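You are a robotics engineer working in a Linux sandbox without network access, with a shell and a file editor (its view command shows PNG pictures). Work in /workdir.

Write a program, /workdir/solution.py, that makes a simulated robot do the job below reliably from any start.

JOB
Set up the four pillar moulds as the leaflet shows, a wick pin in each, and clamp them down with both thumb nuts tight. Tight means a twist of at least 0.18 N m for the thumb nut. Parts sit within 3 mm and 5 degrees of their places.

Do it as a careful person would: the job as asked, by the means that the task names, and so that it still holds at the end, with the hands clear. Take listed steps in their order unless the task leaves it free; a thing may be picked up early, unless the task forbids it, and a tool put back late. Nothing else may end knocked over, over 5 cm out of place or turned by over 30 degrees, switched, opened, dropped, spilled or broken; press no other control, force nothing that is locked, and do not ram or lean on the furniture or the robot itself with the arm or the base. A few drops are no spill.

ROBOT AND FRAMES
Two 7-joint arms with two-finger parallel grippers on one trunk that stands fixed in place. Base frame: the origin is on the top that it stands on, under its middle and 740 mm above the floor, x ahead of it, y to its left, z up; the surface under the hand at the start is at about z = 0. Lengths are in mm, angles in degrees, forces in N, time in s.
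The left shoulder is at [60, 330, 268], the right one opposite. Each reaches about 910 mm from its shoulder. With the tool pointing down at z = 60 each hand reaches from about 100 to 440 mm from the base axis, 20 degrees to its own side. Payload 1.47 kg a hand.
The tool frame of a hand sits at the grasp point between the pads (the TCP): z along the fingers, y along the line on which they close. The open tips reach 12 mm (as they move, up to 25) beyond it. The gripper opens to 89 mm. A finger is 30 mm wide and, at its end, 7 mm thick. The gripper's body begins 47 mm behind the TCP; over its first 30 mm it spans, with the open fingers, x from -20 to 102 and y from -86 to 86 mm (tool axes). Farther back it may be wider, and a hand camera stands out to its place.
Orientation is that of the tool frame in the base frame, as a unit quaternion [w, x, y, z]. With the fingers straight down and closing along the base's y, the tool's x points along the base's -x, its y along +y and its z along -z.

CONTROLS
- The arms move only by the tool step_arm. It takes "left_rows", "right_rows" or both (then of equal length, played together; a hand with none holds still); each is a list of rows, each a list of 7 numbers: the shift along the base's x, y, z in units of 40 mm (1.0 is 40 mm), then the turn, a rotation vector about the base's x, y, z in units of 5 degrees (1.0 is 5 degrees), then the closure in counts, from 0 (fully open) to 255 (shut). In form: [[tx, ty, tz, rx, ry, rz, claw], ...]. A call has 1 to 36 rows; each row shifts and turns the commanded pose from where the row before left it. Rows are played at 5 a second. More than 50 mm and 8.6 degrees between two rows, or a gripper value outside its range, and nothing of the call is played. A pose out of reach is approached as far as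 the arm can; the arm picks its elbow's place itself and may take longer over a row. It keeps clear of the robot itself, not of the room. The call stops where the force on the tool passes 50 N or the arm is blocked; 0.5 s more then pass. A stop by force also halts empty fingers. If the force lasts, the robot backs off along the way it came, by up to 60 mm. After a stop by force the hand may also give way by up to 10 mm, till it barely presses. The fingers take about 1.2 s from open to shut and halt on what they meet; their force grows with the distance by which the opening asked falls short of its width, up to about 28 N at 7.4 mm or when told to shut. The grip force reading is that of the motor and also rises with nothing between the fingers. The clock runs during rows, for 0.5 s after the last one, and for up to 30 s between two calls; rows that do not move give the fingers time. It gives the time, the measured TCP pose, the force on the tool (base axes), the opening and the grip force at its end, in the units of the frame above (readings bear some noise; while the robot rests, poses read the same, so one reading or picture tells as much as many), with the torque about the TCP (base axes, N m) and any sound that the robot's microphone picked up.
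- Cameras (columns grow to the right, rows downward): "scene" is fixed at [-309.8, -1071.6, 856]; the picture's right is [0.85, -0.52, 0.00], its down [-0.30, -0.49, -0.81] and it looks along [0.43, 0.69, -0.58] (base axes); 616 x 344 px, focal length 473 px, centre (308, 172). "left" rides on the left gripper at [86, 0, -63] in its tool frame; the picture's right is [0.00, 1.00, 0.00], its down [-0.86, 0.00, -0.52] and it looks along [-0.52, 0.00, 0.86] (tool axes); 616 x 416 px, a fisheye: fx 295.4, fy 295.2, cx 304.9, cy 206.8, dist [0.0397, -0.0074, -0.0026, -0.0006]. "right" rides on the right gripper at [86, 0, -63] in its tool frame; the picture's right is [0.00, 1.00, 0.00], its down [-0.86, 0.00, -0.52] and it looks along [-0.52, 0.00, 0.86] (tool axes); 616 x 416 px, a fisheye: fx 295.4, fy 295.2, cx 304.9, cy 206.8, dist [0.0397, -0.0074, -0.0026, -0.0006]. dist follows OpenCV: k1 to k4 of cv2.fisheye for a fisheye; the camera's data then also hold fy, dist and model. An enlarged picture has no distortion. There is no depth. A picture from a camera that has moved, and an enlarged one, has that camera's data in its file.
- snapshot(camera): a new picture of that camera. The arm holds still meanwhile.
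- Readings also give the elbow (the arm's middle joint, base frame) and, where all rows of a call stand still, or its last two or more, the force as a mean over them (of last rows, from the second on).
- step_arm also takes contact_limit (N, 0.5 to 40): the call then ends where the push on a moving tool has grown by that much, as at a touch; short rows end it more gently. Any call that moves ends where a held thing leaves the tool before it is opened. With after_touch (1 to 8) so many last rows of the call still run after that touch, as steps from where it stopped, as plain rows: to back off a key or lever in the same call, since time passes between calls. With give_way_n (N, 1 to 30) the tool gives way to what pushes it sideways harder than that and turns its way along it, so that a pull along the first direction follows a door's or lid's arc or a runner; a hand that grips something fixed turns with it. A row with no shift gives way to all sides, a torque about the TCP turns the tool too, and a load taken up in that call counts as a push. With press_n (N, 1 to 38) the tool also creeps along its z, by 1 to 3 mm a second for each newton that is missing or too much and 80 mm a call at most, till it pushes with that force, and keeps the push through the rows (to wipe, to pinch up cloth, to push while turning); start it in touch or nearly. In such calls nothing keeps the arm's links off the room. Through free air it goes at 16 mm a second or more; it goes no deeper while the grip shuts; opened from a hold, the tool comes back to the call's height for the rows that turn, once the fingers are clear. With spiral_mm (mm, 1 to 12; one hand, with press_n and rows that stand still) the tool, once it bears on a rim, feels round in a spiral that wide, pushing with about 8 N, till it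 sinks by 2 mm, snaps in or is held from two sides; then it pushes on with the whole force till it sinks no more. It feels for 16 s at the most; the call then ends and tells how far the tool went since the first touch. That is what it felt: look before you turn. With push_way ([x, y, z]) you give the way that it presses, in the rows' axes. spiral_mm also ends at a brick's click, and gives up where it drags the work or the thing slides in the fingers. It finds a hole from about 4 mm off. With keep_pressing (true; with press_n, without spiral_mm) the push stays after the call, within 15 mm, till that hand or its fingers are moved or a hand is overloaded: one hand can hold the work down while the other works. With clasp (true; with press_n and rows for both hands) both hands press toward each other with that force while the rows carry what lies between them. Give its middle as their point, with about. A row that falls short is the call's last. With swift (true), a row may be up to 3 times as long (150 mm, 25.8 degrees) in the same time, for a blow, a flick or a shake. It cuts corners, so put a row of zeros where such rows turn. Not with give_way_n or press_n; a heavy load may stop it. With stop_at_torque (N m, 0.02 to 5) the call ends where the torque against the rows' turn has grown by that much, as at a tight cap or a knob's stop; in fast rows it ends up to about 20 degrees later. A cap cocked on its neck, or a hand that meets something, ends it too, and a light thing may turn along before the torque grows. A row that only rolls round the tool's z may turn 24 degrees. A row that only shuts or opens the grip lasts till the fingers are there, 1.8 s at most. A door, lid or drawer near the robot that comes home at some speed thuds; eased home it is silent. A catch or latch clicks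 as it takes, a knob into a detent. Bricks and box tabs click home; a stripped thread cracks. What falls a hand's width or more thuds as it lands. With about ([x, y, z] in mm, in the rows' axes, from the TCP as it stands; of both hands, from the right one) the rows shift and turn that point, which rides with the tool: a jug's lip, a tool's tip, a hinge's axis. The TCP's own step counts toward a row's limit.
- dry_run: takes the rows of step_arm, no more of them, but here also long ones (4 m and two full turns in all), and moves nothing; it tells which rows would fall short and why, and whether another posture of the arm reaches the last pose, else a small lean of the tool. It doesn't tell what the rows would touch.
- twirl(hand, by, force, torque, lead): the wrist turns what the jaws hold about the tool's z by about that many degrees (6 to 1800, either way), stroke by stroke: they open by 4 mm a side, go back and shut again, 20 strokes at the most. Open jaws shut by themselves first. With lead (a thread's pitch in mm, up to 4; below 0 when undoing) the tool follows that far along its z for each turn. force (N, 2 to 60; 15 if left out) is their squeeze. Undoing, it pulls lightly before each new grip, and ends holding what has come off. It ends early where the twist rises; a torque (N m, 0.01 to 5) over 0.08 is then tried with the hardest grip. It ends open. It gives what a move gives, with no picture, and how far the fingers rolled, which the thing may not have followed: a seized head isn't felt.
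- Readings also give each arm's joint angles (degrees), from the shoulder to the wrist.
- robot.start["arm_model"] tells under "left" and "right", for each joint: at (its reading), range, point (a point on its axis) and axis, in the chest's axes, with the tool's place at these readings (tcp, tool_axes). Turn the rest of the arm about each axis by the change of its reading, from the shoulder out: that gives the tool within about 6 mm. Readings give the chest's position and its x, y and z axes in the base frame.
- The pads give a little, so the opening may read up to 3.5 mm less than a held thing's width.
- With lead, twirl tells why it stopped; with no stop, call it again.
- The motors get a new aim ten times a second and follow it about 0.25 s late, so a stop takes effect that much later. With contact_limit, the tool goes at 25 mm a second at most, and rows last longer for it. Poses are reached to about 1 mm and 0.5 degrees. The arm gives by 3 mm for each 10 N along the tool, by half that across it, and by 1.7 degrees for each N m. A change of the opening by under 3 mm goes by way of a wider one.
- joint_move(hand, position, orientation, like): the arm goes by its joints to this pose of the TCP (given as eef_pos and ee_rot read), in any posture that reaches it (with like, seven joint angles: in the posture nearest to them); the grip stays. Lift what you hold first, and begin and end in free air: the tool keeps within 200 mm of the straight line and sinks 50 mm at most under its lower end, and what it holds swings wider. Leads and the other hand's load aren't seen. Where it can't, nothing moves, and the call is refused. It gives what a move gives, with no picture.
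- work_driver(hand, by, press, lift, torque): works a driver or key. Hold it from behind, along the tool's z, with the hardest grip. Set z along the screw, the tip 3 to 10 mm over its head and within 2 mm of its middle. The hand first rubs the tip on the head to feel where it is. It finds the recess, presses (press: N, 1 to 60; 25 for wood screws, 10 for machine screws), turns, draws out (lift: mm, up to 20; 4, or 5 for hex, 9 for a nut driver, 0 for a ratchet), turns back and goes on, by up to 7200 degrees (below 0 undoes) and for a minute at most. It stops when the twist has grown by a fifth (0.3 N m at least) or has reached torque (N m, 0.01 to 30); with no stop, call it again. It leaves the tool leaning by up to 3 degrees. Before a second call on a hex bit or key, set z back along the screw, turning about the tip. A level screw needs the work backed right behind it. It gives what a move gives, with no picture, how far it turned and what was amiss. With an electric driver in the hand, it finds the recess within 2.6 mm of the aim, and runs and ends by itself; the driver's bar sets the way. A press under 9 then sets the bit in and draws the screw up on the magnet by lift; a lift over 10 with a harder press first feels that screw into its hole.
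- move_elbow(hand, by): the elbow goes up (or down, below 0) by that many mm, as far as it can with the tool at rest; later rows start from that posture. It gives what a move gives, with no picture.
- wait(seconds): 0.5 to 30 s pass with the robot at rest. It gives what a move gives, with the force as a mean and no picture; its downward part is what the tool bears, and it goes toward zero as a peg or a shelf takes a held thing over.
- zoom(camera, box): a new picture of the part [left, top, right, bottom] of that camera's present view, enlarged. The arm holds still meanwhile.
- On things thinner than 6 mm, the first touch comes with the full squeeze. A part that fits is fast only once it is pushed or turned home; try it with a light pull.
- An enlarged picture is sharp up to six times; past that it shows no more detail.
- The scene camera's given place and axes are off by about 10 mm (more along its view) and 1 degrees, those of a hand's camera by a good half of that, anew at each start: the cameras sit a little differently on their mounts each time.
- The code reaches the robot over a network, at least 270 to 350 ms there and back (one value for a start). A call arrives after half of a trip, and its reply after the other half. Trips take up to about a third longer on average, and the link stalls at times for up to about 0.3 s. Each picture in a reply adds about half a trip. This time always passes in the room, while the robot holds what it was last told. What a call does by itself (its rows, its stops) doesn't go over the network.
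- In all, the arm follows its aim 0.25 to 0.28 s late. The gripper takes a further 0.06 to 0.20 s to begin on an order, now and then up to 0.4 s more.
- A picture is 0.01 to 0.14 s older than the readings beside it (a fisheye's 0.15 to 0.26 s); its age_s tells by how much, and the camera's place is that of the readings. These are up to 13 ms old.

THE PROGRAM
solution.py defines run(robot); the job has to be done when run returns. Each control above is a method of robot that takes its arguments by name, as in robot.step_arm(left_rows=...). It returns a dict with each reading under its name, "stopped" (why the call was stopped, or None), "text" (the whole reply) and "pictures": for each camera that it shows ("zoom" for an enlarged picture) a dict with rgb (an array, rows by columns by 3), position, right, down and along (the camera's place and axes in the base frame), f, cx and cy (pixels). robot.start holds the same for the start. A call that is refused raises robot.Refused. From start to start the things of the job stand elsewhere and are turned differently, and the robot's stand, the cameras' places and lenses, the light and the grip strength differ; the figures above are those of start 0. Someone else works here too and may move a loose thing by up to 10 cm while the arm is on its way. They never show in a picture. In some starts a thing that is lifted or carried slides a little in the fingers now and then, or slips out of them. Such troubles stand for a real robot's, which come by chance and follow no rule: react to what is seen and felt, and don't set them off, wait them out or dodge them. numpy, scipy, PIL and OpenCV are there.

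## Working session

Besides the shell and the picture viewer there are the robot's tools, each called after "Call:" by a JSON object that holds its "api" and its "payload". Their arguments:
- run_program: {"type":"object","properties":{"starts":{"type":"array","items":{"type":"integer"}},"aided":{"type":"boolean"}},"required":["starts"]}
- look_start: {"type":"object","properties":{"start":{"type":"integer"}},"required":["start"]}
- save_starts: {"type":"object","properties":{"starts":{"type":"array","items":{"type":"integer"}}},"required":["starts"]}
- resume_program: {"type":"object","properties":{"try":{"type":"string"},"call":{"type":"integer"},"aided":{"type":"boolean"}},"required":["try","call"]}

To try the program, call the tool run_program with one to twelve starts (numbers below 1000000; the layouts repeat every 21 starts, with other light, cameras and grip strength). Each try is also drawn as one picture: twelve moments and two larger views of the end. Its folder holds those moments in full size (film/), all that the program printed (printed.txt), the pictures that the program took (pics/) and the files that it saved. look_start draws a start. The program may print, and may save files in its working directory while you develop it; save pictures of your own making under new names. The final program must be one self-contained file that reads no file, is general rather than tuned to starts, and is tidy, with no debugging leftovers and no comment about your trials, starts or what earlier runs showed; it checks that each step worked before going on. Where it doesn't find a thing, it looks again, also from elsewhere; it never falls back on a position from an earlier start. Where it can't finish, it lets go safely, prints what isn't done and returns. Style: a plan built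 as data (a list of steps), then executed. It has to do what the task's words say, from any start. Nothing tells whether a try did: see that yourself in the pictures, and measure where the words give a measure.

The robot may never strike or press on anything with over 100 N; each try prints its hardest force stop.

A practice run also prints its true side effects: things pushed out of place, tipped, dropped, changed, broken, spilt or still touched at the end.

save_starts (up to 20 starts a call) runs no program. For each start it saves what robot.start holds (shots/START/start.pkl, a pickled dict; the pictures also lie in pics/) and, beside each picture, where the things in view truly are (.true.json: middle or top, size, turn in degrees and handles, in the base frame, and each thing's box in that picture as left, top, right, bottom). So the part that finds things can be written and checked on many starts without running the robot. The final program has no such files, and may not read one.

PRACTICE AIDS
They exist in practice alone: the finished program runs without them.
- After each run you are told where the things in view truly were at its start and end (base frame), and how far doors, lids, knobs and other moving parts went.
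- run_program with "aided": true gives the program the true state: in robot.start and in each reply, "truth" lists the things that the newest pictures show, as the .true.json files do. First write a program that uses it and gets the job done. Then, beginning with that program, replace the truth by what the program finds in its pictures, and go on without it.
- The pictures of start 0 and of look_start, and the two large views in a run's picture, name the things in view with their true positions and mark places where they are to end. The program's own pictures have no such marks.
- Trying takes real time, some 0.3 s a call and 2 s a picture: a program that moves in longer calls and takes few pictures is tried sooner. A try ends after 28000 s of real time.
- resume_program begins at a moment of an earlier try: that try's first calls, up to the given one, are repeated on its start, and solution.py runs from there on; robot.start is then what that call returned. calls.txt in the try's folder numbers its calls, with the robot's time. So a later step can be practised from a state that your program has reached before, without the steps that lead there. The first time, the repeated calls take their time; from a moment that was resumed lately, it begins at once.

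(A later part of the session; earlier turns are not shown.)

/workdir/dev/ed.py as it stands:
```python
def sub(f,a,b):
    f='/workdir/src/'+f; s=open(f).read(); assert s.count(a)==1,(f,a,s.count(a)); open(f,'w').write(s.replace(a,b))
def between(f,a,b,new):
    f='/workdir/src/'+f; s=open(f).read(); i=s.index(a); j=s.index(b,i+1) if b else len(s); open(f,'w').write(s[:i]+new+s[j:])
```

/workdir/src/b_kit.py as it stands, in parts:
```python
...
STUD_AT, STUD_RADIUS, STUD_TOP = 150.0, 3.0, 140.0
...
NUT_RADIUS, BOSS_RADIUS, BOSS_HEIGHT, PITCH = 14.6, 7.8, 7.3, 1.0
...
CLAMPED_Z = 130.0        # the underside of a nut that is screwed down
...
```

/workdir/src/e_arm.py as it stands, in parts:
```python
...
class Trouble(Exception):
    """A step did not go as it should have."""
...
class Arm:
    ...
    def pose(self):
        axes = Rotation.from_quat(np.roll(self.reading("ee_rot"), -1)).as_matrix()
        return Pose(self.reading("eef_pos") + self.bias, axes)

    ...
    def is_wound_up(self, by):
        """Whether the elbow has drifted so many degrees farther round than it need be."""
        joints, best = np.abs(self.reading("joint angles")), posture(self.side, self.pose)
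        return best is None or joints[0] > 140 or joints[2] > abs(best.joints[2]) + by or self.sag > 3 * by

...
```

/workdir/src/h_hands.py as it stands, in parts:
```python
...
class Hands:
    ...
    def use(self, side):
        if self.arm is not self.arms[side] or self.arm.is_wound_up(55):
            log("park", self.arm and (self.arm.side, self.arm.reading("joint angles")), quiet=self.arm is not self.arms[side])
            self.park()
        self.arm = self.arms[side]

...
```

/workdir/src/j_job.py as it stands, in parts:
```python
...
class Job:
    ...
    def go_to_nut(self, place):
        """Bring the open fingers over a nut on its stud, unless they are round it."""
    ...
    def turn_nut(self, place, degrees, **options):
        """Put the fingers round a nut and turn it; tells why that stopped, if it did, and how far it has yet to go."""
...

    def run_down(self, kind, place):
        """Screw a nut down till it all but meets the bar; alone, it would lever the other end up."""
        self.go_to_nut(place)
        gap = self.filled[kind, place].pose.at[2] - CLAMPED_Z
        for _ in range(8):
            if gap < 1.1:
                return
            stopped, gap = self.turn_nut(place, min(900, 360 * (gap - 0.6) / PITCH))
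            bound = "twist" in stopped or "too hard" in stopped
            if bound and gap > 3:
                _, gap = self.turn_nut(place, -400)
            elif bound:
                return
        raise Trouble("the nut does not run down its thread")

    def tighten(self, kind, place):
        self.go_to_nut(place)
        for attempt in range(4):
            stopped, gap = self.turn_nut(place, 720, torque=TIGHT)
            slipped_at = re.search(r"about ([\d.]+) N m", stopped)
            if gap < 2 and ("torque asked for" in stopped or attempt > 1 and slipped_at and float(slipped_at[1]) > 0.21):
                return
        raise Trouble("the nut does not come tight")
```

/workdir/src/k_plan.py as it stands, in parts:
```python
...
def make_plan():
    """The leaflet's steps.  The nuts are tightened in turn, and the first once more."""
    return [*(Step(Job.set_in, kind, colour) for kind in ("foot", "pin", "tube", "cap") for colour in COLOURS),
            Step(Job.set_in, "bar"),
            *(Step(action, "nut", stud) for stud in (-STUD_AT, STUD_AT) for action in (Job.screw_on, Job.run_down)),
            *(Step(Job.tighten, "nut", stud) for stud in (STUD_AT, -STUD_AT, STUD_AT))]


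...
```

```bash
cd /workdir && awk '$1>=200 && $1<=220' runs/033_start175/joints.txt | cut -c1-150; echo;  awk '$1>=606 && $1<=624' runs/033_start176/joints.txt | cut -c1-150; grep -c park runs/033_*/log.txt; grep -h "^elbow" runs/033_*/log.txt | cut -c1-140 | head -40
```

```text
200 368 step_arm left | 308 458 35 | -26 -14 -3 176 -6 8 8 | 40 327 565 | -0 -1 0 w54 | 
201 369 step_arm left | 308 458 35 | -26 -14 -3 175 -6 9 7 | 39 323 564 | -0 0 0 w40 | 
202 371 step_arm left | 309 458 47 | -25 -18 -4 175 -6 13 7 | 21 314 560 | -1 0 0 w40 | 
204 377 step_arm left | 254 201 83 | 71 -65 -59 178 -64 58 34 | 19 586 418 | -0 -0 0 w40 | 
205 381 step_arm left | 370 16 131 | 132 -39 -85 137 -52 49 24 | 220 426 498 | -0 0 0 w40 | 
206 382 move_elbow left | 370 16 131 | 119 -10 -75 140 -15 34 -2 | 123 342 561 | -1 1 -1 w40 | 
208 385 step_arm left | 372 16 80 | 156 -11 -114 143 -19 24 -0 | 152 318 552 | 0 1 -0 w40 | 
210 387 step_arm left | 369 18 70 | 159 -13 -117 143 -22 22 2 | 161 316 546 | -0 0 0 w40 | 
211 388 step_arm left | 370 18 55 | 162 -17 -121 142 -31 22 8 | 182 322 539 | 1 -0 -1 w40 | 
212 389 step_arm left | 371 17 54 | 162 -18 -121 142 -33 21 10 | 182 321 542 | 0 -0 -1 w40 | 
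213 390 step_arm left | 371 17 54 | 162 -18 -121 142 -33 21 10 | 182 321 542 | -0 1 -1 w40 | 
214 392 step_arm left | 370 17 54 | 161 -18 -121 142 -33 22 10 | 185 325 538 | 0 -0 -1 w40 | 
215 394 step_arm left | 371 18 45 | 161 -21 -121 141 -41 22 15 | 198 330 532 | 0 0 -0 w40 | stopped in row 7 (left hand): the force on the tool change
216 395 step_arm left | 370 17 45 | 162 -21 -122 142 -41 22 16 | 199 331 533 | 1 -0 -0 w50 | 
217 397 step_arm left | 371 18 84 | 145 -17 -104 142 -30 27 7 | 167 343 546 | 1 1 -0 w50 | 
220 407 step_arm left | 467 418 280 | 62 -38 -59 124 -35 75 23 | 25 495 511 | 0 -1 -0 w50 | 

606 1060 step_arm left | 143 136 143 | -93 56 158 171 -20 64 103 | 66 544 471 | 0 0 -1 w39 | 
607 1061 step_arm left | 143 136 143 | -93 56 158 171 -20 64 103 | 66 544 471 | 0 1 1 w39 | 
608 1063 step_arm left | 143 136 130 | -88 56 151 172 -27 64 108 | 94 546 468 | -0 -0 0 w39 | stopped in row 8 (left hand): the force on the tool chan
609 1065 step_arm left | 143 136 130 | -88 56 151 172 -27 64 108 | 94 546 468 | 0 0 -0 w50 | 
610 1066 step_arm left | 142 138 168 | -86 60 155 167 -24 72 108 | 98 558 459 | 0 -0 -0 w50 | 
613 1071 step_arm left | 309 225 242 | -101 58 140 147 -34 85 94 | 48 562 458 | 0 0 1 w50 | 
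614 1073 move_elbow left | 309 225 242 | -136 44 163 150 -12 73 72 | -49 456 514 | -1 -0 -0 w50 | 
615 1076 step_arm left | 355 498 320 | -148 42 136 126 -27 88 53 | -62 451 510 | -1 0 -0 w50 | 
616 1078 move_elbow left | 355 498 320 | -172 32 152 127 -14 82 40 | -50 370 538 | 0 -1 0 w50 | 
617 1081 step_arm left | 201 699 378 | -160 46 125 105 -37 102 36 | -104 438 495 | 0 0 -0 w50 | 
618 1082 move_elbow left | 200 699 378 | -175 33 127 107 -26 94 26 | -68 385 532 | 0 -1 1 w50 | 
619 1084 step_arm left | 200 700 380 | -173 34 127 106 -27 95 26 | -70 387 525 | 0 0 0 w50 | 
620 1084 step_arm left | 201 699 380 | -172 35 126 106 -28 95 27 | -74 391 526 | 0 0 0 w50 | 
621 1088 joint_move left | 200 699 380 | -74 -16 4 108 1 87 -0 | 56 303 565 | 0 0 -0 w50 | 
623 1093 step_arm left | 435 440 284 | -55 -21 34 125 12 73 43 | 49 262 557 | -0 0 1 w88 | 
624 1097 step_arm left | 393 124 202 | -38 -31 62 134 30 65 78 | -13 216 534 | 0 -1 0 w88 | 
runs/033_start14/log.txt:1
runs/033_start147/log.txt:4
runs/033_start171/log.txt:3
runs/033_start172/log.txt:0
runs/033_start173/log.txt:3
runs/033_start174/log.txt:1
runs/033_start175/log.txt:3
runs/033_start176/log.txt:3
runs/033_start177/log.txt:1
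runs/033_start178/log.txt:0
runs/033_start179/log.txt:0
runs/033_start180/log.txt:1
elbow 4.46 [ 83.8 -56.4   8.6 146.1 -12.5  86.   79.2] None 
elbow 2.98 [ 61.6 -28.  -22.2 130.7   5.8  62.9 -51.6] None 
elbow 4.2 [ -79.6  -27.5  -11.5  126.2    8.    95.8 -139.2] None 
elbow 8.6 [  8.2 -72.1  11.4 154.2   6.1  78.   13.6] None 
elbow 5.9 [ 82.7 -56.3   9.3 146.2 -11.8  85.5  78.4] None 
elbow 3.19 [ 55.  -27.8 -16.8 131.8   8.9  62.5 -53.8] None 
elbow 5.01 [ 37.6 -50.5  13.1 164.2  10.9  65.9  95.8] None 
elbow 7.96 [  6.1 -36.8  17.2 133.1  10.3  82.3  96. ] None 
elbow 5.48 [ 63.2 -39.9   8.2 159.1   6.   60.5 147.1] None 
elbow 5.21 [ 82.6 -43.6 -14.  160.2 -10.8  62.9 -95.5] None 
elbow 5.22 [ -45.9  -39.4  -16.9  163.3   -4.4   62.6 -136. ] None 
elbow 6.12 [  7.1 -17.3  35.5 140.4  11.6  54.6 116.9] None 
elbow 4.24 [  3.6 -39.   18.1 134.1  11.3  83.7  72.2] None 
elbow 3.41 [ 60.7 -39.7  10.2 165.6   7.9  53.7 114.1] None 
elbow 4.13 [-11.4 -44.6  13.8 157.2  10.7  66.8  64.1] None 
elbow 6.23 [ -68.8  -28.7  -19.2  126.2    4.6   95.4 -134.9] None 
elbow 1.91 [ 12.2 -70.8   9.5 153.8   3.3  77.7  16.9] None 
elbow 5.88 [ 83.6 -56.3   8.7 146.2 -12.6  86.   79.3] None 
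elbow 6.24 [ 60.4 -27.9 -21.1 131.    6.   62.5 -51.8] None 
elbow -1.52 [ -73.   -27.7  -16.4  126.     6.1   95.1 -136.8] None 
elbow 4.82 [ 12.8 -71.3   9.2 154.3   2.7  77.4  17.4] None 
elbow 5.18 [ 84.3 -56.8   8.5 146.6 -12.7  86.1  79.6] None 
elbow 4.22 [ 59.1 -28.4 -20.3 131.7   6.7  62.2 -52.2] None 
elbow 2.95 [ 13.5 -25.2  19.9 137.8   9.1  66.3  97. ] None 
elbow 1.15 [ 20.9 -39.1  10.3 147.6   5.1  85.3  -7.1] None 
elbow 5.77 [  0.9 -42.   10.6 166.7   8.9  54.9 103.8] None 
elbow 8.37 [ 28.2 -21.6  39.8 148.2  36.6  63.4  44.1] None 
elbow 6.55 [ 30.3 -48.9  14.5 169.4  12.7  59.2 103.2] None 
elbow 2.59 [ 46.1 -37.7  16.9 163.6  12.9  53.4 121.8] None 
elbow 5.25 [ -69.1  -28.5  -19.5  126.6    5.1   94.8 -135. ] None 
elbow 2.9 [ 15.9 -71.7   8.  154.6   1.   77.9  19.6] None 
elbow 6.44 [ 83.2 -56.7   8.5 146.1 -12.4  86.1  78.2] None 
elbow 3.58 [ 57.8 -28.3 -18.8 131.5   7.1  62.4 -52.3] None 
elbow 1.09 [ -79.5  -26.7  -11.6  125.5    7.9   96.  -139.3] None 
elbow 2.68 [ 15.1 -71.1   8.1 154.4   1.3  77.8  19.1] None 
elbow -2.08 [ 86.9 -55.8   6.9 146.2 -14.   86.3  81.2] None 
elbow 4.23 [ 60.5 -29.1 -21.2 131.9   5.7  62.3 -51.4] None 
elbow 4.27 [  4.7 -47.8  10.3 153.    7.9  74.6  98.9] None 
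elbow 0.72 [ 31.8 -37.2   8.  146.5   3.7  91.1  -4.1] None 
elbow 5.09 [120.2 -11.5 -84.3 126.7 -14.8  54.9  65.8] None 
```

```bash
cd /workdir && cat dev/ed.py && python3 - <<'EOF'
exec(open('dev/ed.py').read())
between('j_job.py','    def run_down(','    def tighten(','''    def run_down(self, kind, place):
        """Screw a nut down to the bar; the first stays just short of it, as it would lever the other end up."""
        self.go_to_nut(place)
        gap = self.filled[kind, place].pose.at[2] - CLAMPED_Z
        short = -0.2 if (kind, -place) in self.filled else 0.6
        for _ in range(8):
            if gap < short + 0.5:
                return
            stopped, gap = self.turn_nut(place, min(900, 360 * (gap - short) / PITCH))
            bound = "twist" in stopped or "too hard" in stopped
            if bound and gap > 3:
                _, gap = self.turn_nut(place, -400)
            elif bound:
                return
        raise Trouble("the nut does not run down its thread")

''')
sub('k_plan.py','for stud in (STUD_AT, -STUD_AT, STUD_AT))]','for stud in (-STUD_AT, STUD_AT, -STUD_AT))]')
sub('h_hands.py','self.arm.is_wound_up(55)','self.arm.is_wound_up(40)')
EOF
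diff -r bak/src_032 src
```

```text
def sub(f,a,b):
    f='/workdir/src/'+f; s=open(f).read(); assert s.count(a)==1,(f,a,s.count(a)); open(f,'w').write(s.replace(a,b))
def between(f,a,b,new):
    f='/workdir/src/'+f; s=open(f).read(); i=s.index(a); j=s.index(b,i+1) if b else len(s); open(f,'w').write(s[:i]+new+s[j:])
diff -r bak/src_032/h_hands.py src/h_hands.py
56c56
<         if self.arm is not self.arms[side] or self.arm.is_wound_up(55):
---
>         if self.arm is not self.arms[side] or self.arm.is_wound_up(40):
diff -r bak/src_032/j_job.py src/j_job.py
409c409
<         """Screw a nut down till it all but meets the bar; alone, it would lever the other end up."""
---
>         """Screw a nut down to the bar; the first stays just short of it, as it would lever the other end up."""
411a412
>         short = -0.2 if (kind, -place) in self.filled else 0.6
413c414
<             if gap < 1.1:
---
>             if gap < short + 0.5:
415c416
<             stopped, gap = self.turn_nut(place, min(900, 360 * (gap - 0.6) / PITCH))
---
>             stopped, gap = self.turn_nut(place, min(900, 360 * (gap - short) / PITCH))
diff -r bak/src_032/k_plan.py src/k_plan.py
20c20
<             *(Step(Job.tighten, "nut", stud) for stud in (STUD_AT, -STUD_AT, STUD_AT))]
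---
>             *(Step(Job.tighten, "nut", stud) for stud in (-STUD_AT, STUD_AT, -STUD_AT))]
```

```bash
cd /workdir && cat src/a_geometry.py src/b_kit.py src/c_hand.py
```

```text
"""Set up the pillar mould kit: feet, wick pins, tubes, caps, clamp bar and thumb nuts.

The hand cameras survey the table and calibrate themselves on the coloured parts.
The leaflet's steps are then laid out as a plan and carried out one by one; each
part is found again just before it is gripped, measured in the hand, set in by
touch and checked in a picture.  Lengths are in mm and angles in degrees.
"""
import re
from copy import copy
from dataclasses import dataclass, field, replace
from functools import lru_cache
from itertools import chain, islice, product

import cv2
import numpy as np
from scipy import ndimage
from scipy.optimize import least_squares, lsq_linear
from scipy.sparse import coo_matrix
from scipy.sparse.csgraph import dijkstra
from scipy.spatial import ConvexHull
from scipy.spatial.transform import Rotation

# ------------------------------------------------------------------ geometry

UP = np.array([0.0, 0.0, 1.0])
POINTING_DOWN = np.diag([-1.0, 1.0, -1.0])


def turn(vector):
    """Rotation matrix of a rotation vector in degrees."""
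    return cv2.Rodrigues(np.radians(np.asarray(vector, float)))[0]


def turn_y(angle):
    c, s = np.cos(np.radians(angle)), np.sin(np.radians(angle))
    return np.array([[c, 0, s], [0, 1, 0], [-s, 0, c]])


def turn_z(angle):
    c, s = np.cos(np.radians(angle)), np.sin(np.radians(angle))
    return np.array([[c, -s, 0], [s, c, 0], [0, 0, 1]])


def turn_between(start, end):
    """Rotation vector (degrees, base axes) that takes one orientation to another."""
    return Rotation.from_matrix(end @ start.T).as_rotvec(degrees=True)


def heading(vector):
    return float(np.degrees(np.arctan2(vector[1], vector[0])))


def wrap(angle):
    return (angle + 180) % 360 - 180


def unit(vector):
    return vector / np.maximum(np.linalg.norm(vector, axis=-1, keepdims=True), 1e-9)


def apart(a, b):
    """Distance between two points as seen from above."""
    return float(np.hypot(a[0] - b[0], a[1] - b[1]))


@dataclass
class Pose:
    """A frame: its origin and its axes (as columns)."""
    at: np.ndarray
    axes: np.ndarray = field(default_factory=lambda: np.eye(3))

    def __post_init__(self):
        self.at = np.array(self.at, float)

    def __matmul__(self, other):
        return Pose(self.apply(other.at), self.axes @ other.axes)

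    def apply(self, points):
        return np.asarray(points, float) @ self.axes.T + self.at

    def inverse(self):
        return Pose(-self.at @ self.axes, self.axes.T)

    def shifted(self, by):
        return Pose(self.at + by, self.axes)

    def nudged(self, change):
        """Shifted by change[:3] and turned about its origin by change[3:]."""
        return Pose(self.at + change[:3], turn(change[3:]) @ self.axes)

    @property
    def yaw(self):
        return heading(self.axes[:, 0])

    @property
    def lean(self):
        """Angle of its z from the vertical."""
        return float(np.degrees(np.arccos(np.clip(self.axes[2, 2], -1, 1))))


def outside(*gaps):
    """Distance from a box, given the signed distances from its faces; below zero inside."""
    gaps = np.stack(np.broadcast_arrays(*gaps))
    return np.linalg.norm(np.maximum(gaps, 0), axis=0) + np.minimum(gaps.max(axis=0), 0)


@dataclass
class Block:
    """A solid up to the level `top`, on a rectangle that is rounded out by `radius`."""
    at: np.ndarray
    radius: float
    top: float
    half: tuple = (0, 0)
    yaw: float = 0.0
    bottom: float = -100.0

    def beside(self, points):
        local = np.abs((points[..., :2] - self.at[:2]) @ turn_z(self.yaw)[:2, :2]) - self.half
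        return outside(local[..., 0], local[..., 1]) - self.radius

    def distance(self, points):
        return outside(self.beside(points), np.maximum(points[..., 2] - self.top, self.bottom - points[..., 2]))

    def is_under(self, point):
        """Whether it is a round thing in the same stack as a point."""
        return apart(self.at, point) < 5 and max(self.half) < 10


def cheapest_path(costs, first, last):
    """The cells (rows and columns) of the cheapest way across a map of costs."""
    index = np.arange(costs.size).reshape(costs.shape)
    steps = [(index[:, :-1], index[:, 1:], 1), (index[:-1], index[1:], 1),
             (index[:-1, :-1], index[1:, 1:], np.sqrt(2)), (index[:-1, 1:], index[1:, :-1], np.sqrt(2))]
    starts, ends, lengths = np.hstack([[a.ravel(), b.ravel(), np.full(a.size, length)] for a, b, length in steps])
    starts, ends = starts.astype(int), ends.astype(int)
    graph = coo_matrix((lengths * (costs.flat[starts] + costs.flat[ends]), (starts, ends)), (costs.size,) * 2)
    _, onward = dijkstra(graph, directed=False, indices=index[last], return_predecessors=True)
    path = [index[first]]
    while path[-1] != index[last]:
        path.append(onward[path[-1]])
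    return np.unravel_index(path, costs.shape)


def surface(hulls, spacing):
    """Points all over the convex hulls of these sets of corners."""
    points = []
    for corners in hulls:
        for a, b, c in corners[ConvexHull(corners).simplices]:
            count = int(np.linalg.norm([a - b, b - c, c - a], axis=1).max() / spacing * 1.5) + 1
            u, v = np.triu_indices(count + 1)
            points.append(a + np.outer(u / count, b - a) + np.outer(1 - v / count, c - a))
    points = np.concatenate(points)
    return points[np.unique(np.rint(points / spacing), axis=0, return_index=True)[1]]


# ------------------------------------------------------------------- the kit

COLOURS = ("red", "yellow", "green", "blue")
RINGS = ("foot", "cap")
RING_RADIUS = dict(zip(COLOURS, (29.0, 26.0, 23.0, 20.0)))
TUBE_RADIUS = dict(zip(COLOURS, (24.0, 21.0, 18.0, 15.0)))
RECESS_AT = dict(zip(COLOURS, (-100.0, -26.0, 42.0, 104.0)))   # along the plate
HEIGHT = {"foot": 20.0, "pin": 100.0, "tube": 90.0, "cap": 14.0, "bar": 14.0, "nut": 16.8, "plate": 16.0}
PLATE_HALF = (165.0, 45.0)
BAR_HALF = (162.0, 8.0)
STUD_AT, STUD_RADIUS, STUD_TOP = 150.0, 3.0, 140.0
RECESS_PLAY = 0.9
PIN_RADIUS, DISC_RADIUS, DISC_HEIGHT = 2.45, 11.0, 4.0
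TUBE_WALL = 2.7
HOLE_RADIUS, CHAMFER = 4.3, 0.25
NUT_RADIUS, BOSS_RADIUS, BOSS_HEIGHT, PITCH = 14.6, 7.8, 7.3, 1.0
LEAFLET_HALF, LEAFLET_LENGTH, LEAFLET_LEAN = 210.0, 297.0, 28.3
LEAFLET_DEPTH = 195.0    # its stand reaches back to the wall
SEAT_Z = {"foot": 10.0, "pin": 15.0, "tube": 20.0, "cap": 102.0, "bar": 116.0, "nut": 136.2}     # underside, in place
ENTRY_Z = {"foot": 16.0, "pin": 20.0, "tube": 30.0, "cap": 111.0, "bar": 140.0, "nut": 140.0}   # where it begins to fit
CLAMPED_Z = 130.0        # the underside of a nut that is screwed down
GRIP_Z = {"foot": 8.0, "pin": 55.0, "tube": 62.0, "cap": 2.5, "bar": 2.5, "nut": 5.0}            # finger tips, on the part


OUTLINE, CREASE, DETAIL = range(3)     # an edge counts in the outline only, wherever it shows, or only from close by


class Shape:
    """The edges of a part in its own frame, whose origin is the middle of its underside.

    An edge is a row of points, each with its tangent and the normals of the two
    faces that meet there.  `channel` and `sign` tell how the outline stands out.
    """

    def __init__(self, channel="grey", sign=0):
        self.channel, self.sign = channel, sign
        self.samples = np.zeros((0, 4, 3))
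        self.roles = np.zeros(0, int)
        self.walls = []

    def add(self, points, tangents, face_a, face_b, role):
        rows = np.stack(np.broadcast_arrays(points, tangents, face_a, face_b), axis=1)
        self.samples = np.concatenate([self.samples, rows])
        self.roles = np.concatenate([self.roles, np.full(len(rows), role)])
        return self

    def circle(self, radius, z, role=OUTLINE, face=1, x=0.0, count=64):
        angle = (np.arange(count) + 0.5) * 2 * np.pi / count
        out = np.column_stack([np.cos(angle), np.sin(angle), np.zeros(count)])
        return self.add(out * radius + [x, 0, z], np.cross(UP, out), face * UP, out, role)

    def hole(self, radius, z, role=CREASE, face=1, x=0.0, count=48):
        self.circle(radius, z, role, face, x, count).samples[-count:, 3] = face * UP
        return self

    def chamfer(self, radius, z, size, count=64):
        self.circle(radius - size, z, count=count).circle(radius, z - size, count=count)
        upper, lower = self.samples[-2 * count:-count], self.samples[-count:]
        upper[:, 3] = lower[:, 2] = unit(upper[:, 3] + UP)
        return self

    def wall(self, radius, low, high, count=10, taper=0.0):
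        heights = np.linspace(low, high, count + 2)[1:-1]
        self.walls.append((radius - taper * (heights - low), heights, taper))
        return self

    def cylinder(self, radius, low, high):
        return self.circle(radius, high, DETAIL).circle(radius, low, face=-1).wall(radius, low, high, 3)

    def box(self, half_x, half_y, height, spacing, role):
        half, eye = np.array([half_x, half_y, height / 2]), np.eye(3)
        for along in range(3):
            a, b = (along + 1) % 3, (along + 2) % 3
            count = max(4, int(2 * half[along] / spacing))
            row = np.outer(np.linspace(-1, 1, count + 2)[1:-1] * half[along], eye[along]) + UP * height / 2
            for face_a in (eye[a], -eye[a]):
                for face_b in (eye[b], -eye[b]):
                    self.add(row + (face_a + face_b) * half, eye[along], face_a, face_b, role)
        return self

    def seen_from(self, eye, close):
        """Points, tangents, outward directions and contrast signs of the edges that show."""
        points, tangents, face_a, face_b = self.samples.transpose(1, 0, 2)
        front_a, front_b = (np.sum((eye - points) * face, axis=1) > 0 for face in (face_a, face_b))
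        outline = front_a != front_b
        shown = outline | front_a & ((self.roles == CREASE) | (self.roles == DETAIL) & close)
        rows = [(points[shown], tangents[shown], (face_a + face_b)[shown], self.sign * outline[shown])]
        distance = np.hypot(*eye[:2])
        for radii, heights, taper in self.walls:
            cosine = (radii[0] - taper * (eye[2] - heights[0])) / max(distance, 1e-6)
            for side in (-1, 1) if abs(cosine) < 0.77 else ():
                angle = np.arctan2(eye[1], eye[0]) + side * np.arccos(cosine)
                out = np.tile([np.cos(angle), np.sin(angle), 0], (len(heights), 1))
                rows.append((out * radii[:, None] + np.outer(heights, UP), UP - taper * out,
                             out, np.full(len(heights), self.sign)))
        return [np.concatenate(column) for column in zip(*rows)]


def disc_shape():
    return (Shape().circle(DISC_RADIUS - 0.3, DISC_HEIGHT - 0.2, DETAIL, count=40)
            .circle(DISC_RADIUS - 0.1, 0.5, face=-1, count=40))


@lru_cache
def shape_of(kind, colour=None, sunk=False):
    height = HEIGHT[kind]
    if kind in RINGS:
        radius = RING_RADIUS[colour]
        shape = Shape(colour, 1).cylinder(radius - 0.15, 5.0 if sunk else 1.3 if kind == "foot" else 0.3, height - 0.3)
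        if kind == "foot":
            return shape.hole(radius - 3.15, height, DETAIL)
        return (shape.hole(radius - 7.05, height, DETAIL).hole(radius - 3.2, 0, DETAIL, face=-1)
                .hole(7.5, height, DETAIL, count=20).hole(3.15, height, DETAIL, count=20))
    if kind == "tube":
        radius = TUBE_RADIUS[colour]
        return (Shape().circle(radius - 0.3, height, CREASE, count=48).hole(radius - TUBE_WALL, height, count=64)
                .circle(radius, 0, face=-1, count=48).hole(radius - TUBE_WALL, 0, face=-1).wall(radius, 0, height, count=14))
    if kind == "pin":
        return (disc_shape().wall(PIN_RADIUS, DISC_HEIGHT, height - 6, count=18)
                .wall(PIN_RADIUS, height - 5, height, count=10, taper=0.36).circle(0.7, height, count=24))
    if kind == "nut":
        return (Shape("light", -1).chamfer(NUT_RADIUS, height, 1).circle(NUT_RADIUS, BOSS_HEIGHT, face=-1)
                .wall(NUT_RADIUS, BOSS_HEIGHT, height - 1, 3).hole(3.3, height, DETAIL, count=40)
                .hole(BOSS_RADIUS, 0, DETAIL, face=-1, count=24).hole(3.3, 0, DETAIL, face=-1, count=24))
    if kind == "bar":
        shape = Shape().box(BAR_HALF[0] - CHAMFER, BAR_HALF[1] - CHAMFER, height, 6, DETAIL)
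        for x in (-STUD_AT, STUD_AT):
            shape.hole(HOLE_RADIUS, height, x=x, count=16).hole(HOLE_RADIUS, 0, x=x, count=16, face=-1)
        return shape
    shape = Shape("light", -1).box(*PLATE_HALF, height, 6, OUTLINE)
    for colour in COLOURS:
        shape.hole(RING_RADIUS[colour] + RECESS_PLAY, height, x=RECESS_AT[colour])
    return shape


def leaflet_shape():
    up, front, side = turn_y(LEAFLET_LEAN) @ UP, turn_y(LEAFLET_LEAN) @ [-1, 0, 0], np.array([0.0, 1, 0])
    shape, share = Shape(), np.linspace(0, 1, 30)[:, None]
    for end in (-1, 1):
        shape.add(end * LEAFLET_HALF * side + share * LEAFLET_LENGTH * up, up, front, end * side, CREASE)
        shape.add((2 * share - 1) * LEAFLET_HALF * side + (end > 0) * LEAFLET_LENGTH * up, side, front, end * up, CREASE)
    return shape


LEAFLET_SHAPE = leaflet_shape()
PLATE_OUTLINE = Shape("light", -1).box(*PLATE_HALF, HEIGHT["plate"], 6, OUTLINE)
HELD_PIN_SHAPE = disc_shape().wall(PIN_RADIUS, 12, 45, count=5)
STUD_SHAPE = Shape().hole(2.0, 0, count=24).circle(STUD_RADIUS, -1.5, count=24).wall(STUD_RADIUS, -24, -2)


@dataclass(eq=False)
class Part:
    kind: str
    colour: str = None       # for a tube: the colour of the foot that it fits
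    pose: Pose = None

    def __str__(self):
        return f"{self.colour} {self.kind}" if self.colour else self.kind

    @property
    def shape(self):
        in_recess = self.kind == "foot" and self.pose is not None and abs(self.pose.at[2] - SEAT_Z["foot"]) < 3
        return shape_of(self.kind, self.colour, in_recess)

    @property
    def height(self):
        return HEIGHT[self.kind]

    @property
    def radius(self):
        if self.kind in RINGS:
            return RING_RADIUS[self.colour]
        if self.kind == "tube":
            return TUBE_RADIUS[self.colour]
        return {"pin": PIN_RADIUS, "nut": NUT_RADIUS, "bar": BAR_HALF[1], "plate": PLATE_HALF[1]}[self.kind]

    @property
    def width(self):
        """The width at which the fingers hold it."""
        return self.height if self.kind == "bar" and not self.upright else 2 * self.radius

    @property
    def upright(self):
        return self.pose.lean < 20

    @property
    def middle(self):
        return self.middle_at(self.pose)

    @property
    def top(self):
        return self.outline(self.pose)[:, 2].max()

    def middle_at(self, pose):
        return pose.apply(UP * self.height / 2)

    def centred(self, frame, axes):
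        """Its pose when its middle is at a frame's origin and it has these axes in that frame."""
        return frame @ Pose(0 * UP, axes) @ Pose(-UP * self.height / 2)

    def outline(self, pose):
        """Its corner points, were it at this pose."""
        return pose.apply(np.concatenate(self.hulls()))

    def flipped(self, pose):
        """The pose in which it takes up the same room, end for end."""
        return pose @ Pose(UP * self.height, turn_y(180))

    def blocks(self):
        """The room that it takes up."""
        at, yaw = self.pose.at, self.pose.yaw
        if self.kind == "plate":
            return [Block(at, 0, self.height, PLATE_HALF, yaw)] \
                + [Block(self.pose.apply([x, 0, 0]), STUD_RADIUS, STUD_TOP) for x in (-STUD_AT, STUD_AT)]
        top = self.top
        if self.kind == "bar":
            return [Block(self.middle, 0, top, BAR_HALF, yaw)]
        axis = self.pose.axes[:, 2]
        rounding = self.radius * abs(axis[2])
        body = Block(self.middle, rounding, top, (np.hypot(*axis[:2]) * self.height / 2, self.radius - rounding), heading(axis))
        return [body, Block(at, DISC_RADIUS, at[2] + (DISC_HEIGHT if self.upright else DISC_RADIUS))] if self.kind == "pin" else [body]

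    def distance(self, pose, points):
        """How far these points are from the round part, were it at this pose."""
        x, y, z = pose.inverse().apply(points).T
        return outside(np.hypot(x, y) - self.radius, np.abs(z - self.height / 2) - self.height / 2).min()

    def hold_in(self, tool):
        """Its pose in a tool that grips it; a tube's top is the end nearer to the hand."""
        hold = tool.inverse() @ self.pose
        hold = self.flipped(hold) if self.kind == "tube" and hold.lean < 90 else hold
        return hold.shifted(-self.middle_at(hold) * [0, 1, 0])

    def overlaps(self, pose):
        """Whether something else at this pose would stand where this part does."""
        return min(block.beside(pose.at) for block in self.blocks()) < 6

    def coincides(self, other):
        """Whether a like part is in the same place."""
        return self.kind == other.kind and np.linalg.norm(self.middle - other.middle) < 8

    def hulls(self):
        """Corner points of its convex pieces, in its own frame."""
        rim = self.shape.samples[:, 0]
        if self.kind == "plate":
            stud = STUD_SHAPE.samples[:, 0] * [1, 1, 0]
            return [rim] + [np.concatenate([stud + [x, 0, z] for z in (0, STUD_TOP)]) for x in (-STUD_AT, STUD_AT)]
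        if self.kind == "pin":
            disc = rim[rim[:, 2] < 10]
            return [disc, np.concatenate([disc * [0.25, 0.25, 0] + UP * z for z in (0, self.height)])]
        return [rim]


# ---------------------------------------------------------- the hand's shape

CAMERA_ON_TOOL = Pose([86, 0, -63], np.array([[0, -0.8561, -0.5168], [1, 0, 0], [0, -0.5168, 0.8561]]))
FULL_OPENING = 89.0


def tip_reach(opening):
    """How far the finger tips stand beyond the TCP."""
    return float(np.sqrt(55.0 ** 2 - (opening / 2 - 9.7) ** 2) - 29.9)


def finger_hulls(opening):
    """Corner points of the convex pieces of both fingers, in the tool frame."""
    gap, tip = opening / 2, tip_reach(opening)
    knuckle = (np.interp(opening, [0, 47, 89], [52, 72, 86]), np.interp(opening, [0, 47, 89], [-36, -46, -63]))
    pad = [(15, gap, tip), (15, gap + 7.5, tip), (15, gap, tip - 33), (15, gap + 13, tip - 33)]
    links = [(15, gap + 1, tip - 33), (15, gap + 15, tip - 33), (15, min(gap + 2, 30), -46), (9, *knuckle),
             (9, knuckle[0] - 4, knuckle[1] + 8), (9, 50, knuckle[1] - 22)]
    return [np.array([(sx * x, sy * y, z) for x, y, z in piece for sx in (-1, 1)])
            for piece in (pad, links) for sy in (-1, 1)]


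def slab(*levels):
    """Corner points of a convex piece, given as (z, x from, x to, half width in y) at some levels."""
    return np.array([(x, sy * y, z) for z, x0, x1, y in levels for x in (x0, x1) for sy in (-1, 1)], float)


PALM_HULL = slab((-45, -21, 21, 51), (-100, -24, 24, 51), (-145, -24, 24, 43))
BODY_HULLS = [PALM_HULL,
              slab((-45, -22, 22, 25), (-100, -32, 32, 20), (-145, -37, 37, 18)),
              slab((-76, -57, -30, 15), (-113, -57, -30, 15)),                      # connector box
              slab((-59, 88, 94, 15), (-72, 70, 103, 15), (-93, 80, 100, 15)),      # camera
              slab((-80, 74, 80, 6), (-108, 30, 50, 6), (-120, 30, 34, 6)),         # its stalk
              slab((-145, -38, 38, 50), (-270, -45, 45, 50))]                       # wrist
BODY_POINTS = surface(BODY_HULLS[:-1], 5)


@lru_cache
def hand_points(opening, spacing):
    return surface(finger_hulls(opening) + BODY_HULLS, spacing)
```

```bash
cd /workdir && cat src/d_vision.py
```

```text
# ------------------------------------------------- pictures and edge fitting

CHANNELS = {"red": (0.45, -0.55, -0.55), "yellow": (0.15, 0.15, -1.0), "green": (-0.9, 0.5, -0.25),
            "blue": (-0.75, -0.35, 0.45), "light": (0.33, 0.34, 0.33)}
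SHIFT_X, SHIFT_Y, SHIFT_Z, TURN_X, TURN_Y, TURN_Z = np.eye(6)
FLAT = [SHIFT_X, SHIFT_Y]


def camera_pose(picture):
    axes = np.column_stack([picture[name] for name in ("right", "down", "along")])
    return Pose(picture["position"], Rotation.from_matrix(axes).as_matrix())


class Mount:
    """What is learnt about a hand's camera."""

    def __init__(self):
        self.place = CAMERA_ON_TOOL      # where its pictures say that it sits on the tool
        self.error = np.zeros(9)         # how far they are off (shift and turn), and its arm's offset


class View:
    """A picture of a hand camera, with its place and the pixels that the fingers hide."""

    def __init__(self, picture, mount, opening=FULL_OPENING):
        self.mount = mount
        self.rgb = picture["rgb"]
        self.given = camera_pose(picture)
        self.focal = np.array([picture["f"], picture.get("fy", picture["f"])])
        self.centre = np.array([picture["cx"], picture["cy"]])
        self.distortion = picture.get("dist") if picture.get("model") == "fisheye" else None
        self.opening = opening
        self.open_pixels = self.mask_hand()

    @property
    def eye(self):
        error = self.mount.error
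        return (self.given @ Pose(error[:3], turn(error[3:6]))).shifted(error[6:])

    @property
    def tool(self):
        return (self.given @ self.mount.place.inverse()).shifted(self.mount.error[6:])

    def project(self, points):
        eye = self.eye
        local = (points - eye.at) @ eye.axes
        if self.distortion is None:
            return self.centre + self.focal * local[..., :2] / np.maximum(local[..., 2:], 1e-3)
        radius = np.hypot(local[..., :1], local[..., 1:2]) + 1e-9
        angle = np.arctan2(radius, local[..., 2:])
        bent = angle * np.polyval([*self.distortion[::-1], 1], np.minimum(angle, 1.3) ** 2)
        return self.centre + self.focal * local[..., :2] * bent / radius

    def frame_mask(self):
        rows, columns = self.rgb.shape[:2]
        mask = np.zeros((rows, columns), np.uint8)
        mask[3:-3, 3:-3] = 1
        if self.distortion is not None:
            v, u = np.mgrid[:rows, :columns]
            mask[np.hypot(u - self.centre[0], v - self.centre[1]) > 1.07 * self.focal[0]] = 0
        return mask

    def mask_hand(self):
        return self.blank(self.frame_mask(), finger_hulls(self.opening) + [PALM_HULL], self.tool)

    def blank(self, mask, hulls, pose, margin=1.2):
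        for hull in hulls:
            grown = hull + margin * np.sign(hull - hull.mean(axis=0))
            pixels = np.clip(self.project(pose.apply(grown)), -5000, 5000).astype(np.int32)
            cv2.fillConvexPoly(mask, cv2.convexHull(pixels), 0)
        return mask

    def without(self, parts):
        """The same view with these parts blanked from it."""
        view = copy(self)
        view.open_pixels = self.open_pixels.copy()
        for part in parts:
            view.blank(view.open_pixels, part.hulls(), part.pose, 3)
        return view

    def sample(self, image, pixels, smooth=True):
        flat = np.clip(pixels, -9, 2000).astype(np.float32).reshape(len(pixels), -1, 2)
        values = cv2.remap(image, flat, None, cv2.INTER_LINEAR if smooth else cv2.INTER_NEAREST)
        return values.reshape(pixels.shape[:-1] + image.shape[2:])

    def shows(self, pixels):
        return self.sample(self.open_pixels, pixels, smooth=False) > 0


def hidden_by(blocks, eye, points):
    """Which points lie behind one of the blocks."""
    hidden = np.zeros(len(points), bool)
    ray = eye - points
    for block in blocks:
        low, high = ((level - points[:, 2]) / np.maximum(ray[:, 2], 1e-3) for level in (block.bottom, block.top))
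        nearest = np.sum((block.at - points)[:, :2] * ray[:, :2], axis=1) / (np.sum(ray[:, :2] ** 2, axis=1) + 1e-9)
        for share in (np.clip(nearest, low, high), high):
            hidden |= (high > 0.005) & (block.beside(points + np.clip(share, 0.005, 1)[:, None] * ray) < 0)
    return hidden


class Scan:
    """The edge strength along short lines across a shape's edges, as one view shows them."""

    def __init__(self, view, shape, pose, reach, blocks=()):
        self.view, eye = view, view.eye
        points, tangents, outward, signs = shape.seen_from(
            pose.inverse().apply(eye.at), np.linalg.norm(eye.at - pose.at) < 0.45 * view.focal[0])
        world = pose.apply(points)
        pixels = view.project(world)
        keep = view.shows(pixels) & ~hidden_by(blocks, eye.at, world) if len(points) else np.zeros(0, bool)
        self.count = int(keep.sum())
        self.share = self.count / max(len(points), 1)
        if self.count < 8:
            self.count = 0
            return
        self.points, world, self.pixels, signs = points[keep], world[keep], pixels[keep], signs[keep]
        along = unit(view.project(world + 0.1 * tangents[keep] @ pose.axes.T) - self.pixels)
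        across = along[:, ::-1] * [1, -1]
        out = view.project(world + 0.1 * outward[keep] @ pose.axes.T) - self.pixels
        self.across = across * np.where(np.sum(across * out, axis=1) < 0, -1, 1)[:, None]
        self.scale = float(np.median(np.linalg.norm(world - eye.at, axis=1)) / view.focal[0])    # mm a pixel
        steps = int(2 * reach / self.scale) + 8
        self.offsets = np.arange(-steps, steps + 1) * 0.5
        lines = self.pixels[:, None] + self.offsets[:, None] * self.across[:, None]
        width = np.clip(0.5 / self.scale, 0.7, 2.5)
        rgb = np.mean([view.sample(view.rgb, lines + side * width * along[:, None]) for side in (-1, 0, 1)], axis=0)
        blur = np.clip(0.35 / self.scale, 1.3, 3.0)
        slope = ndimage.gaussian_filter1d(rgb, blur, axis=1, order=1, mode="nearest") * blur
        if shape.channel == "grey":
            strength = np.sqrt(np.mean(slope ** 2, axis=2))
        else:
            slope = slope @ CHANNELS[shape.channel]
            strength = np.where(signs[:, None] == 0, np.abs(slope), np.maximum(-signs[:, None] * slope, 0))
        self.strength = strength / (0.012 * (rgb.mean(axis=(1, 2))[:, None] + 40)) * view.shows(lines)

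    def misfit(self, pose, found):
        """Distances (mm) from the shape's edges at this pose to the found ones."""
        moved = self.view.project(pose.apply(self.points)) - self.pixels
        return (np.sum(moved * self.across, axis=1) - found) * self.scale

    def gradient(self, pose, freedoms):
        return np.column_stack([self.misfit(pose.nudged(0.1 * freedom), 0) / 0.1 for freedom in freedoms])

    def votes(self, shifts, coarseness):
        """Summed support for each row of edge shifts (mm)."""
        support = self.strength / (self.strength + 2.5)
        support = ndimage.maximum_filter1d(support, 1 + 2 * int(coarseness / self.scale), axis=1)
        column = np.rint(2 * shifts / self.scale).astype(int) + len(self.offsets) // 2
        return support[np.arange(self.count), np.clip(column, 0, len(self.offsets) - 1)].sum(axis=1)

    def peaks(self, spread):
        """Offset (pixels) and weight of the clearest edge near each point."""
        middle = self.strength[:, 1:-1]
        is_peak = (middle >= self.strength[:, :-2]) & (middle > self.strength[:, 2:])
        nearness = np.exp(-0.5 * (self.offsets[1:-1] / max(spread / self.scale, 1.2)) ** 2)
        best = np.argmax(is_peak * np.sqrt(middle) * nearness, axis=1) + 1
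        left, top, right = (self.strength[np.arange(self.count), best + k] for k in (-1, 0, 1))
        found = self.offsets[best] + 0.25 * np.clip((right - left) / np.maximum(2 * top - left - right, 1e-6), -1, 1)
        return found, np.clip(top - 0.7, 0, 1) * is_peak[np.arange(self.count), best - 1]


@dataclass
class Fit:
    pose: Pose
    quality: float = 0.0     # share of the edges in view that were found where they belong
    points: int = 0
    scans: tuple = ()

    @property
    def share(self):
        """How much of the shape was in sight in the best of the views."""
        return max((scan.share for scan in self.scans), default=0.0)


def fit(shape, pose, views, freedoms, spans, blocks=(), guesses=1):
    """Move a shape till its edges lie on those in the views.

    `freedoms` are the ways in which it may move (rows for Pose.nudged) and `spans` how far it
    is searched along each; a span of 0 leaves that freedom to the final, local adjustment.
    With several `guesses`, that many rough matches and the given pose are followed up.
    """
    freedoms, spans = np.array(freedoms, float), np.array(spans, float)
    size = np.abs(shape.samples[:, 0]).max()
    lever = np.linalg.norm(freedoms[:, :3], axis=1) + np.radians(np.linalg.norm(freedoms[:, 3:], axis=1)) * size

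    def scans_at(reach):
        return [scan for scan in (Scan(view, shape, pose, reach, blocks) for view in views) if scan.count]

    if (spans * lever).max() > 0.6:
        scans = scans_at(np.linalg.norm(spans * lever))
        if not scans:
            return Fit(pose)
        cells = 8 if np.count_nonzero(spans) < 4 else 4
        grid = np.stack(np.meshgrid(*[np.linspace(-span, span, 2 * cells + 1 if span else 1) for span in spans]), -1)
        grid = grid.reshape(-1, len(spans))
        coarseness = (spans * lever).max() / cells
        votes = sum(scan.votes(grid @ scan.gradient(pose, freedoms).T, coarseness) for scan in scans)
        votes = votes - 1e-3 * np.abs(grid).sum(axis=1)
        fits = [fit(shape, pose, views, freedoms, spans * 0, blocks)] if guesses > 1 else []
        for _ in range(guesses):
            best = grid[np.argmax(votes)]
            votes[np.all(np.abs(grid - best) <= 0.3 * spans, axis=1)] = 0
            fits.append(fit(shape, pose.nudged(best @ freedoms), views, freedoms, spans * 0.25, blocks))
        return max(fits, key=lambda found: found.quality - 0.01 * np.linalg.norm(found.pose.at - pose.at))
    for spread in (0.7, 0.5, 0.35, 0.25):
        scans = scans_at(1.5)
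        if not scans:
            return Fit(pose)
        found = [scan.peaks(spread) for scan in scans]
        gradient = np.vstack([scan.gradient(pose, freedoms) for scan in scans])
        gap = np.concatenate([offset * scan.scale for scan, (offset, _) in zip(scans, found)])
        blur = np.concatenate([np.full(scan.count, max(spread, 0.6 * scan.scale)) for scan in scans])
        clarity = np.concatenate([weight for _, weight in found])
        change = np.zeros(len(freedoms))
        for _ in range(4):
            weight = clarity / (blur ** 2 + (gap - gradient @ change) ** 2) ** 2 * blur ** 2
            change = np.linalg.solve(gradient.T * weight @ gradient + 0.3 * np.diag(lever ** 2), gradient.T * weight @ gap)
        pose = pose.nudged(change @ freedoms)
    close = np.abs(gap - gradient @ change) < np.maximum(0.5, 1.7 * blur)
    return Fit(pose, float(np.mean(clarity * close)), len(gap), scans)


def calibrate(mounts, sightings):
    """Adjust the camera mounts and the places of upright parts together.

    `sightings` pairs each part with the scans in which it was found.
    """
    rows = [(index, scan, *scan.peaks(max(0.5, 1.2 * scan.scale)))
            for index, (_, scans) in enumerate(sightings) for scan in scans]
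    prior = np.tile([4, 4, 8, 0.6, 0.6, 0.6, 0.5, 0.5, 0.5], len(mounts))
    starts = [part.pose for part, _ in sightings]

    def unpack(values):
        for mount, error in zip(mounts, values[:len(prior)].reshape(-1, 9)):
            mount.error = error.copy()
        return [start.shifted([*shift, 0]) for start, shift in zip(starts, values[len(prior):].reshape(-1, 2))]

    def misfit(values):
        poses = unpack(values)
        gaps = [scan.misfit(poses[index], found) * clarity / (0.25 + 0.4 * scan.scale)
                for index, scan, found, clarity in rows]
        gaps = np.concatenate(gaps)
        return np.concatenate([0.3 * np.sign(gaps) * np.sqrt(np.log1p(gaps ** 2)), values[:len(prior)] / prior,
                               values[len(prior):] / 20])

    first = np.concatenate([mount.error for mount in mounts] + [np.zeros(2 * len(sightings))])
    solution = least_squares(lambda step: misfit(first + step - 1), np.ones(len(first)), diff_step=1e-3, max_nfev=8)
    for (part, _), pose in zip(sightings, unpack(first + solution.x - 1)):
        part.pose = pose
```

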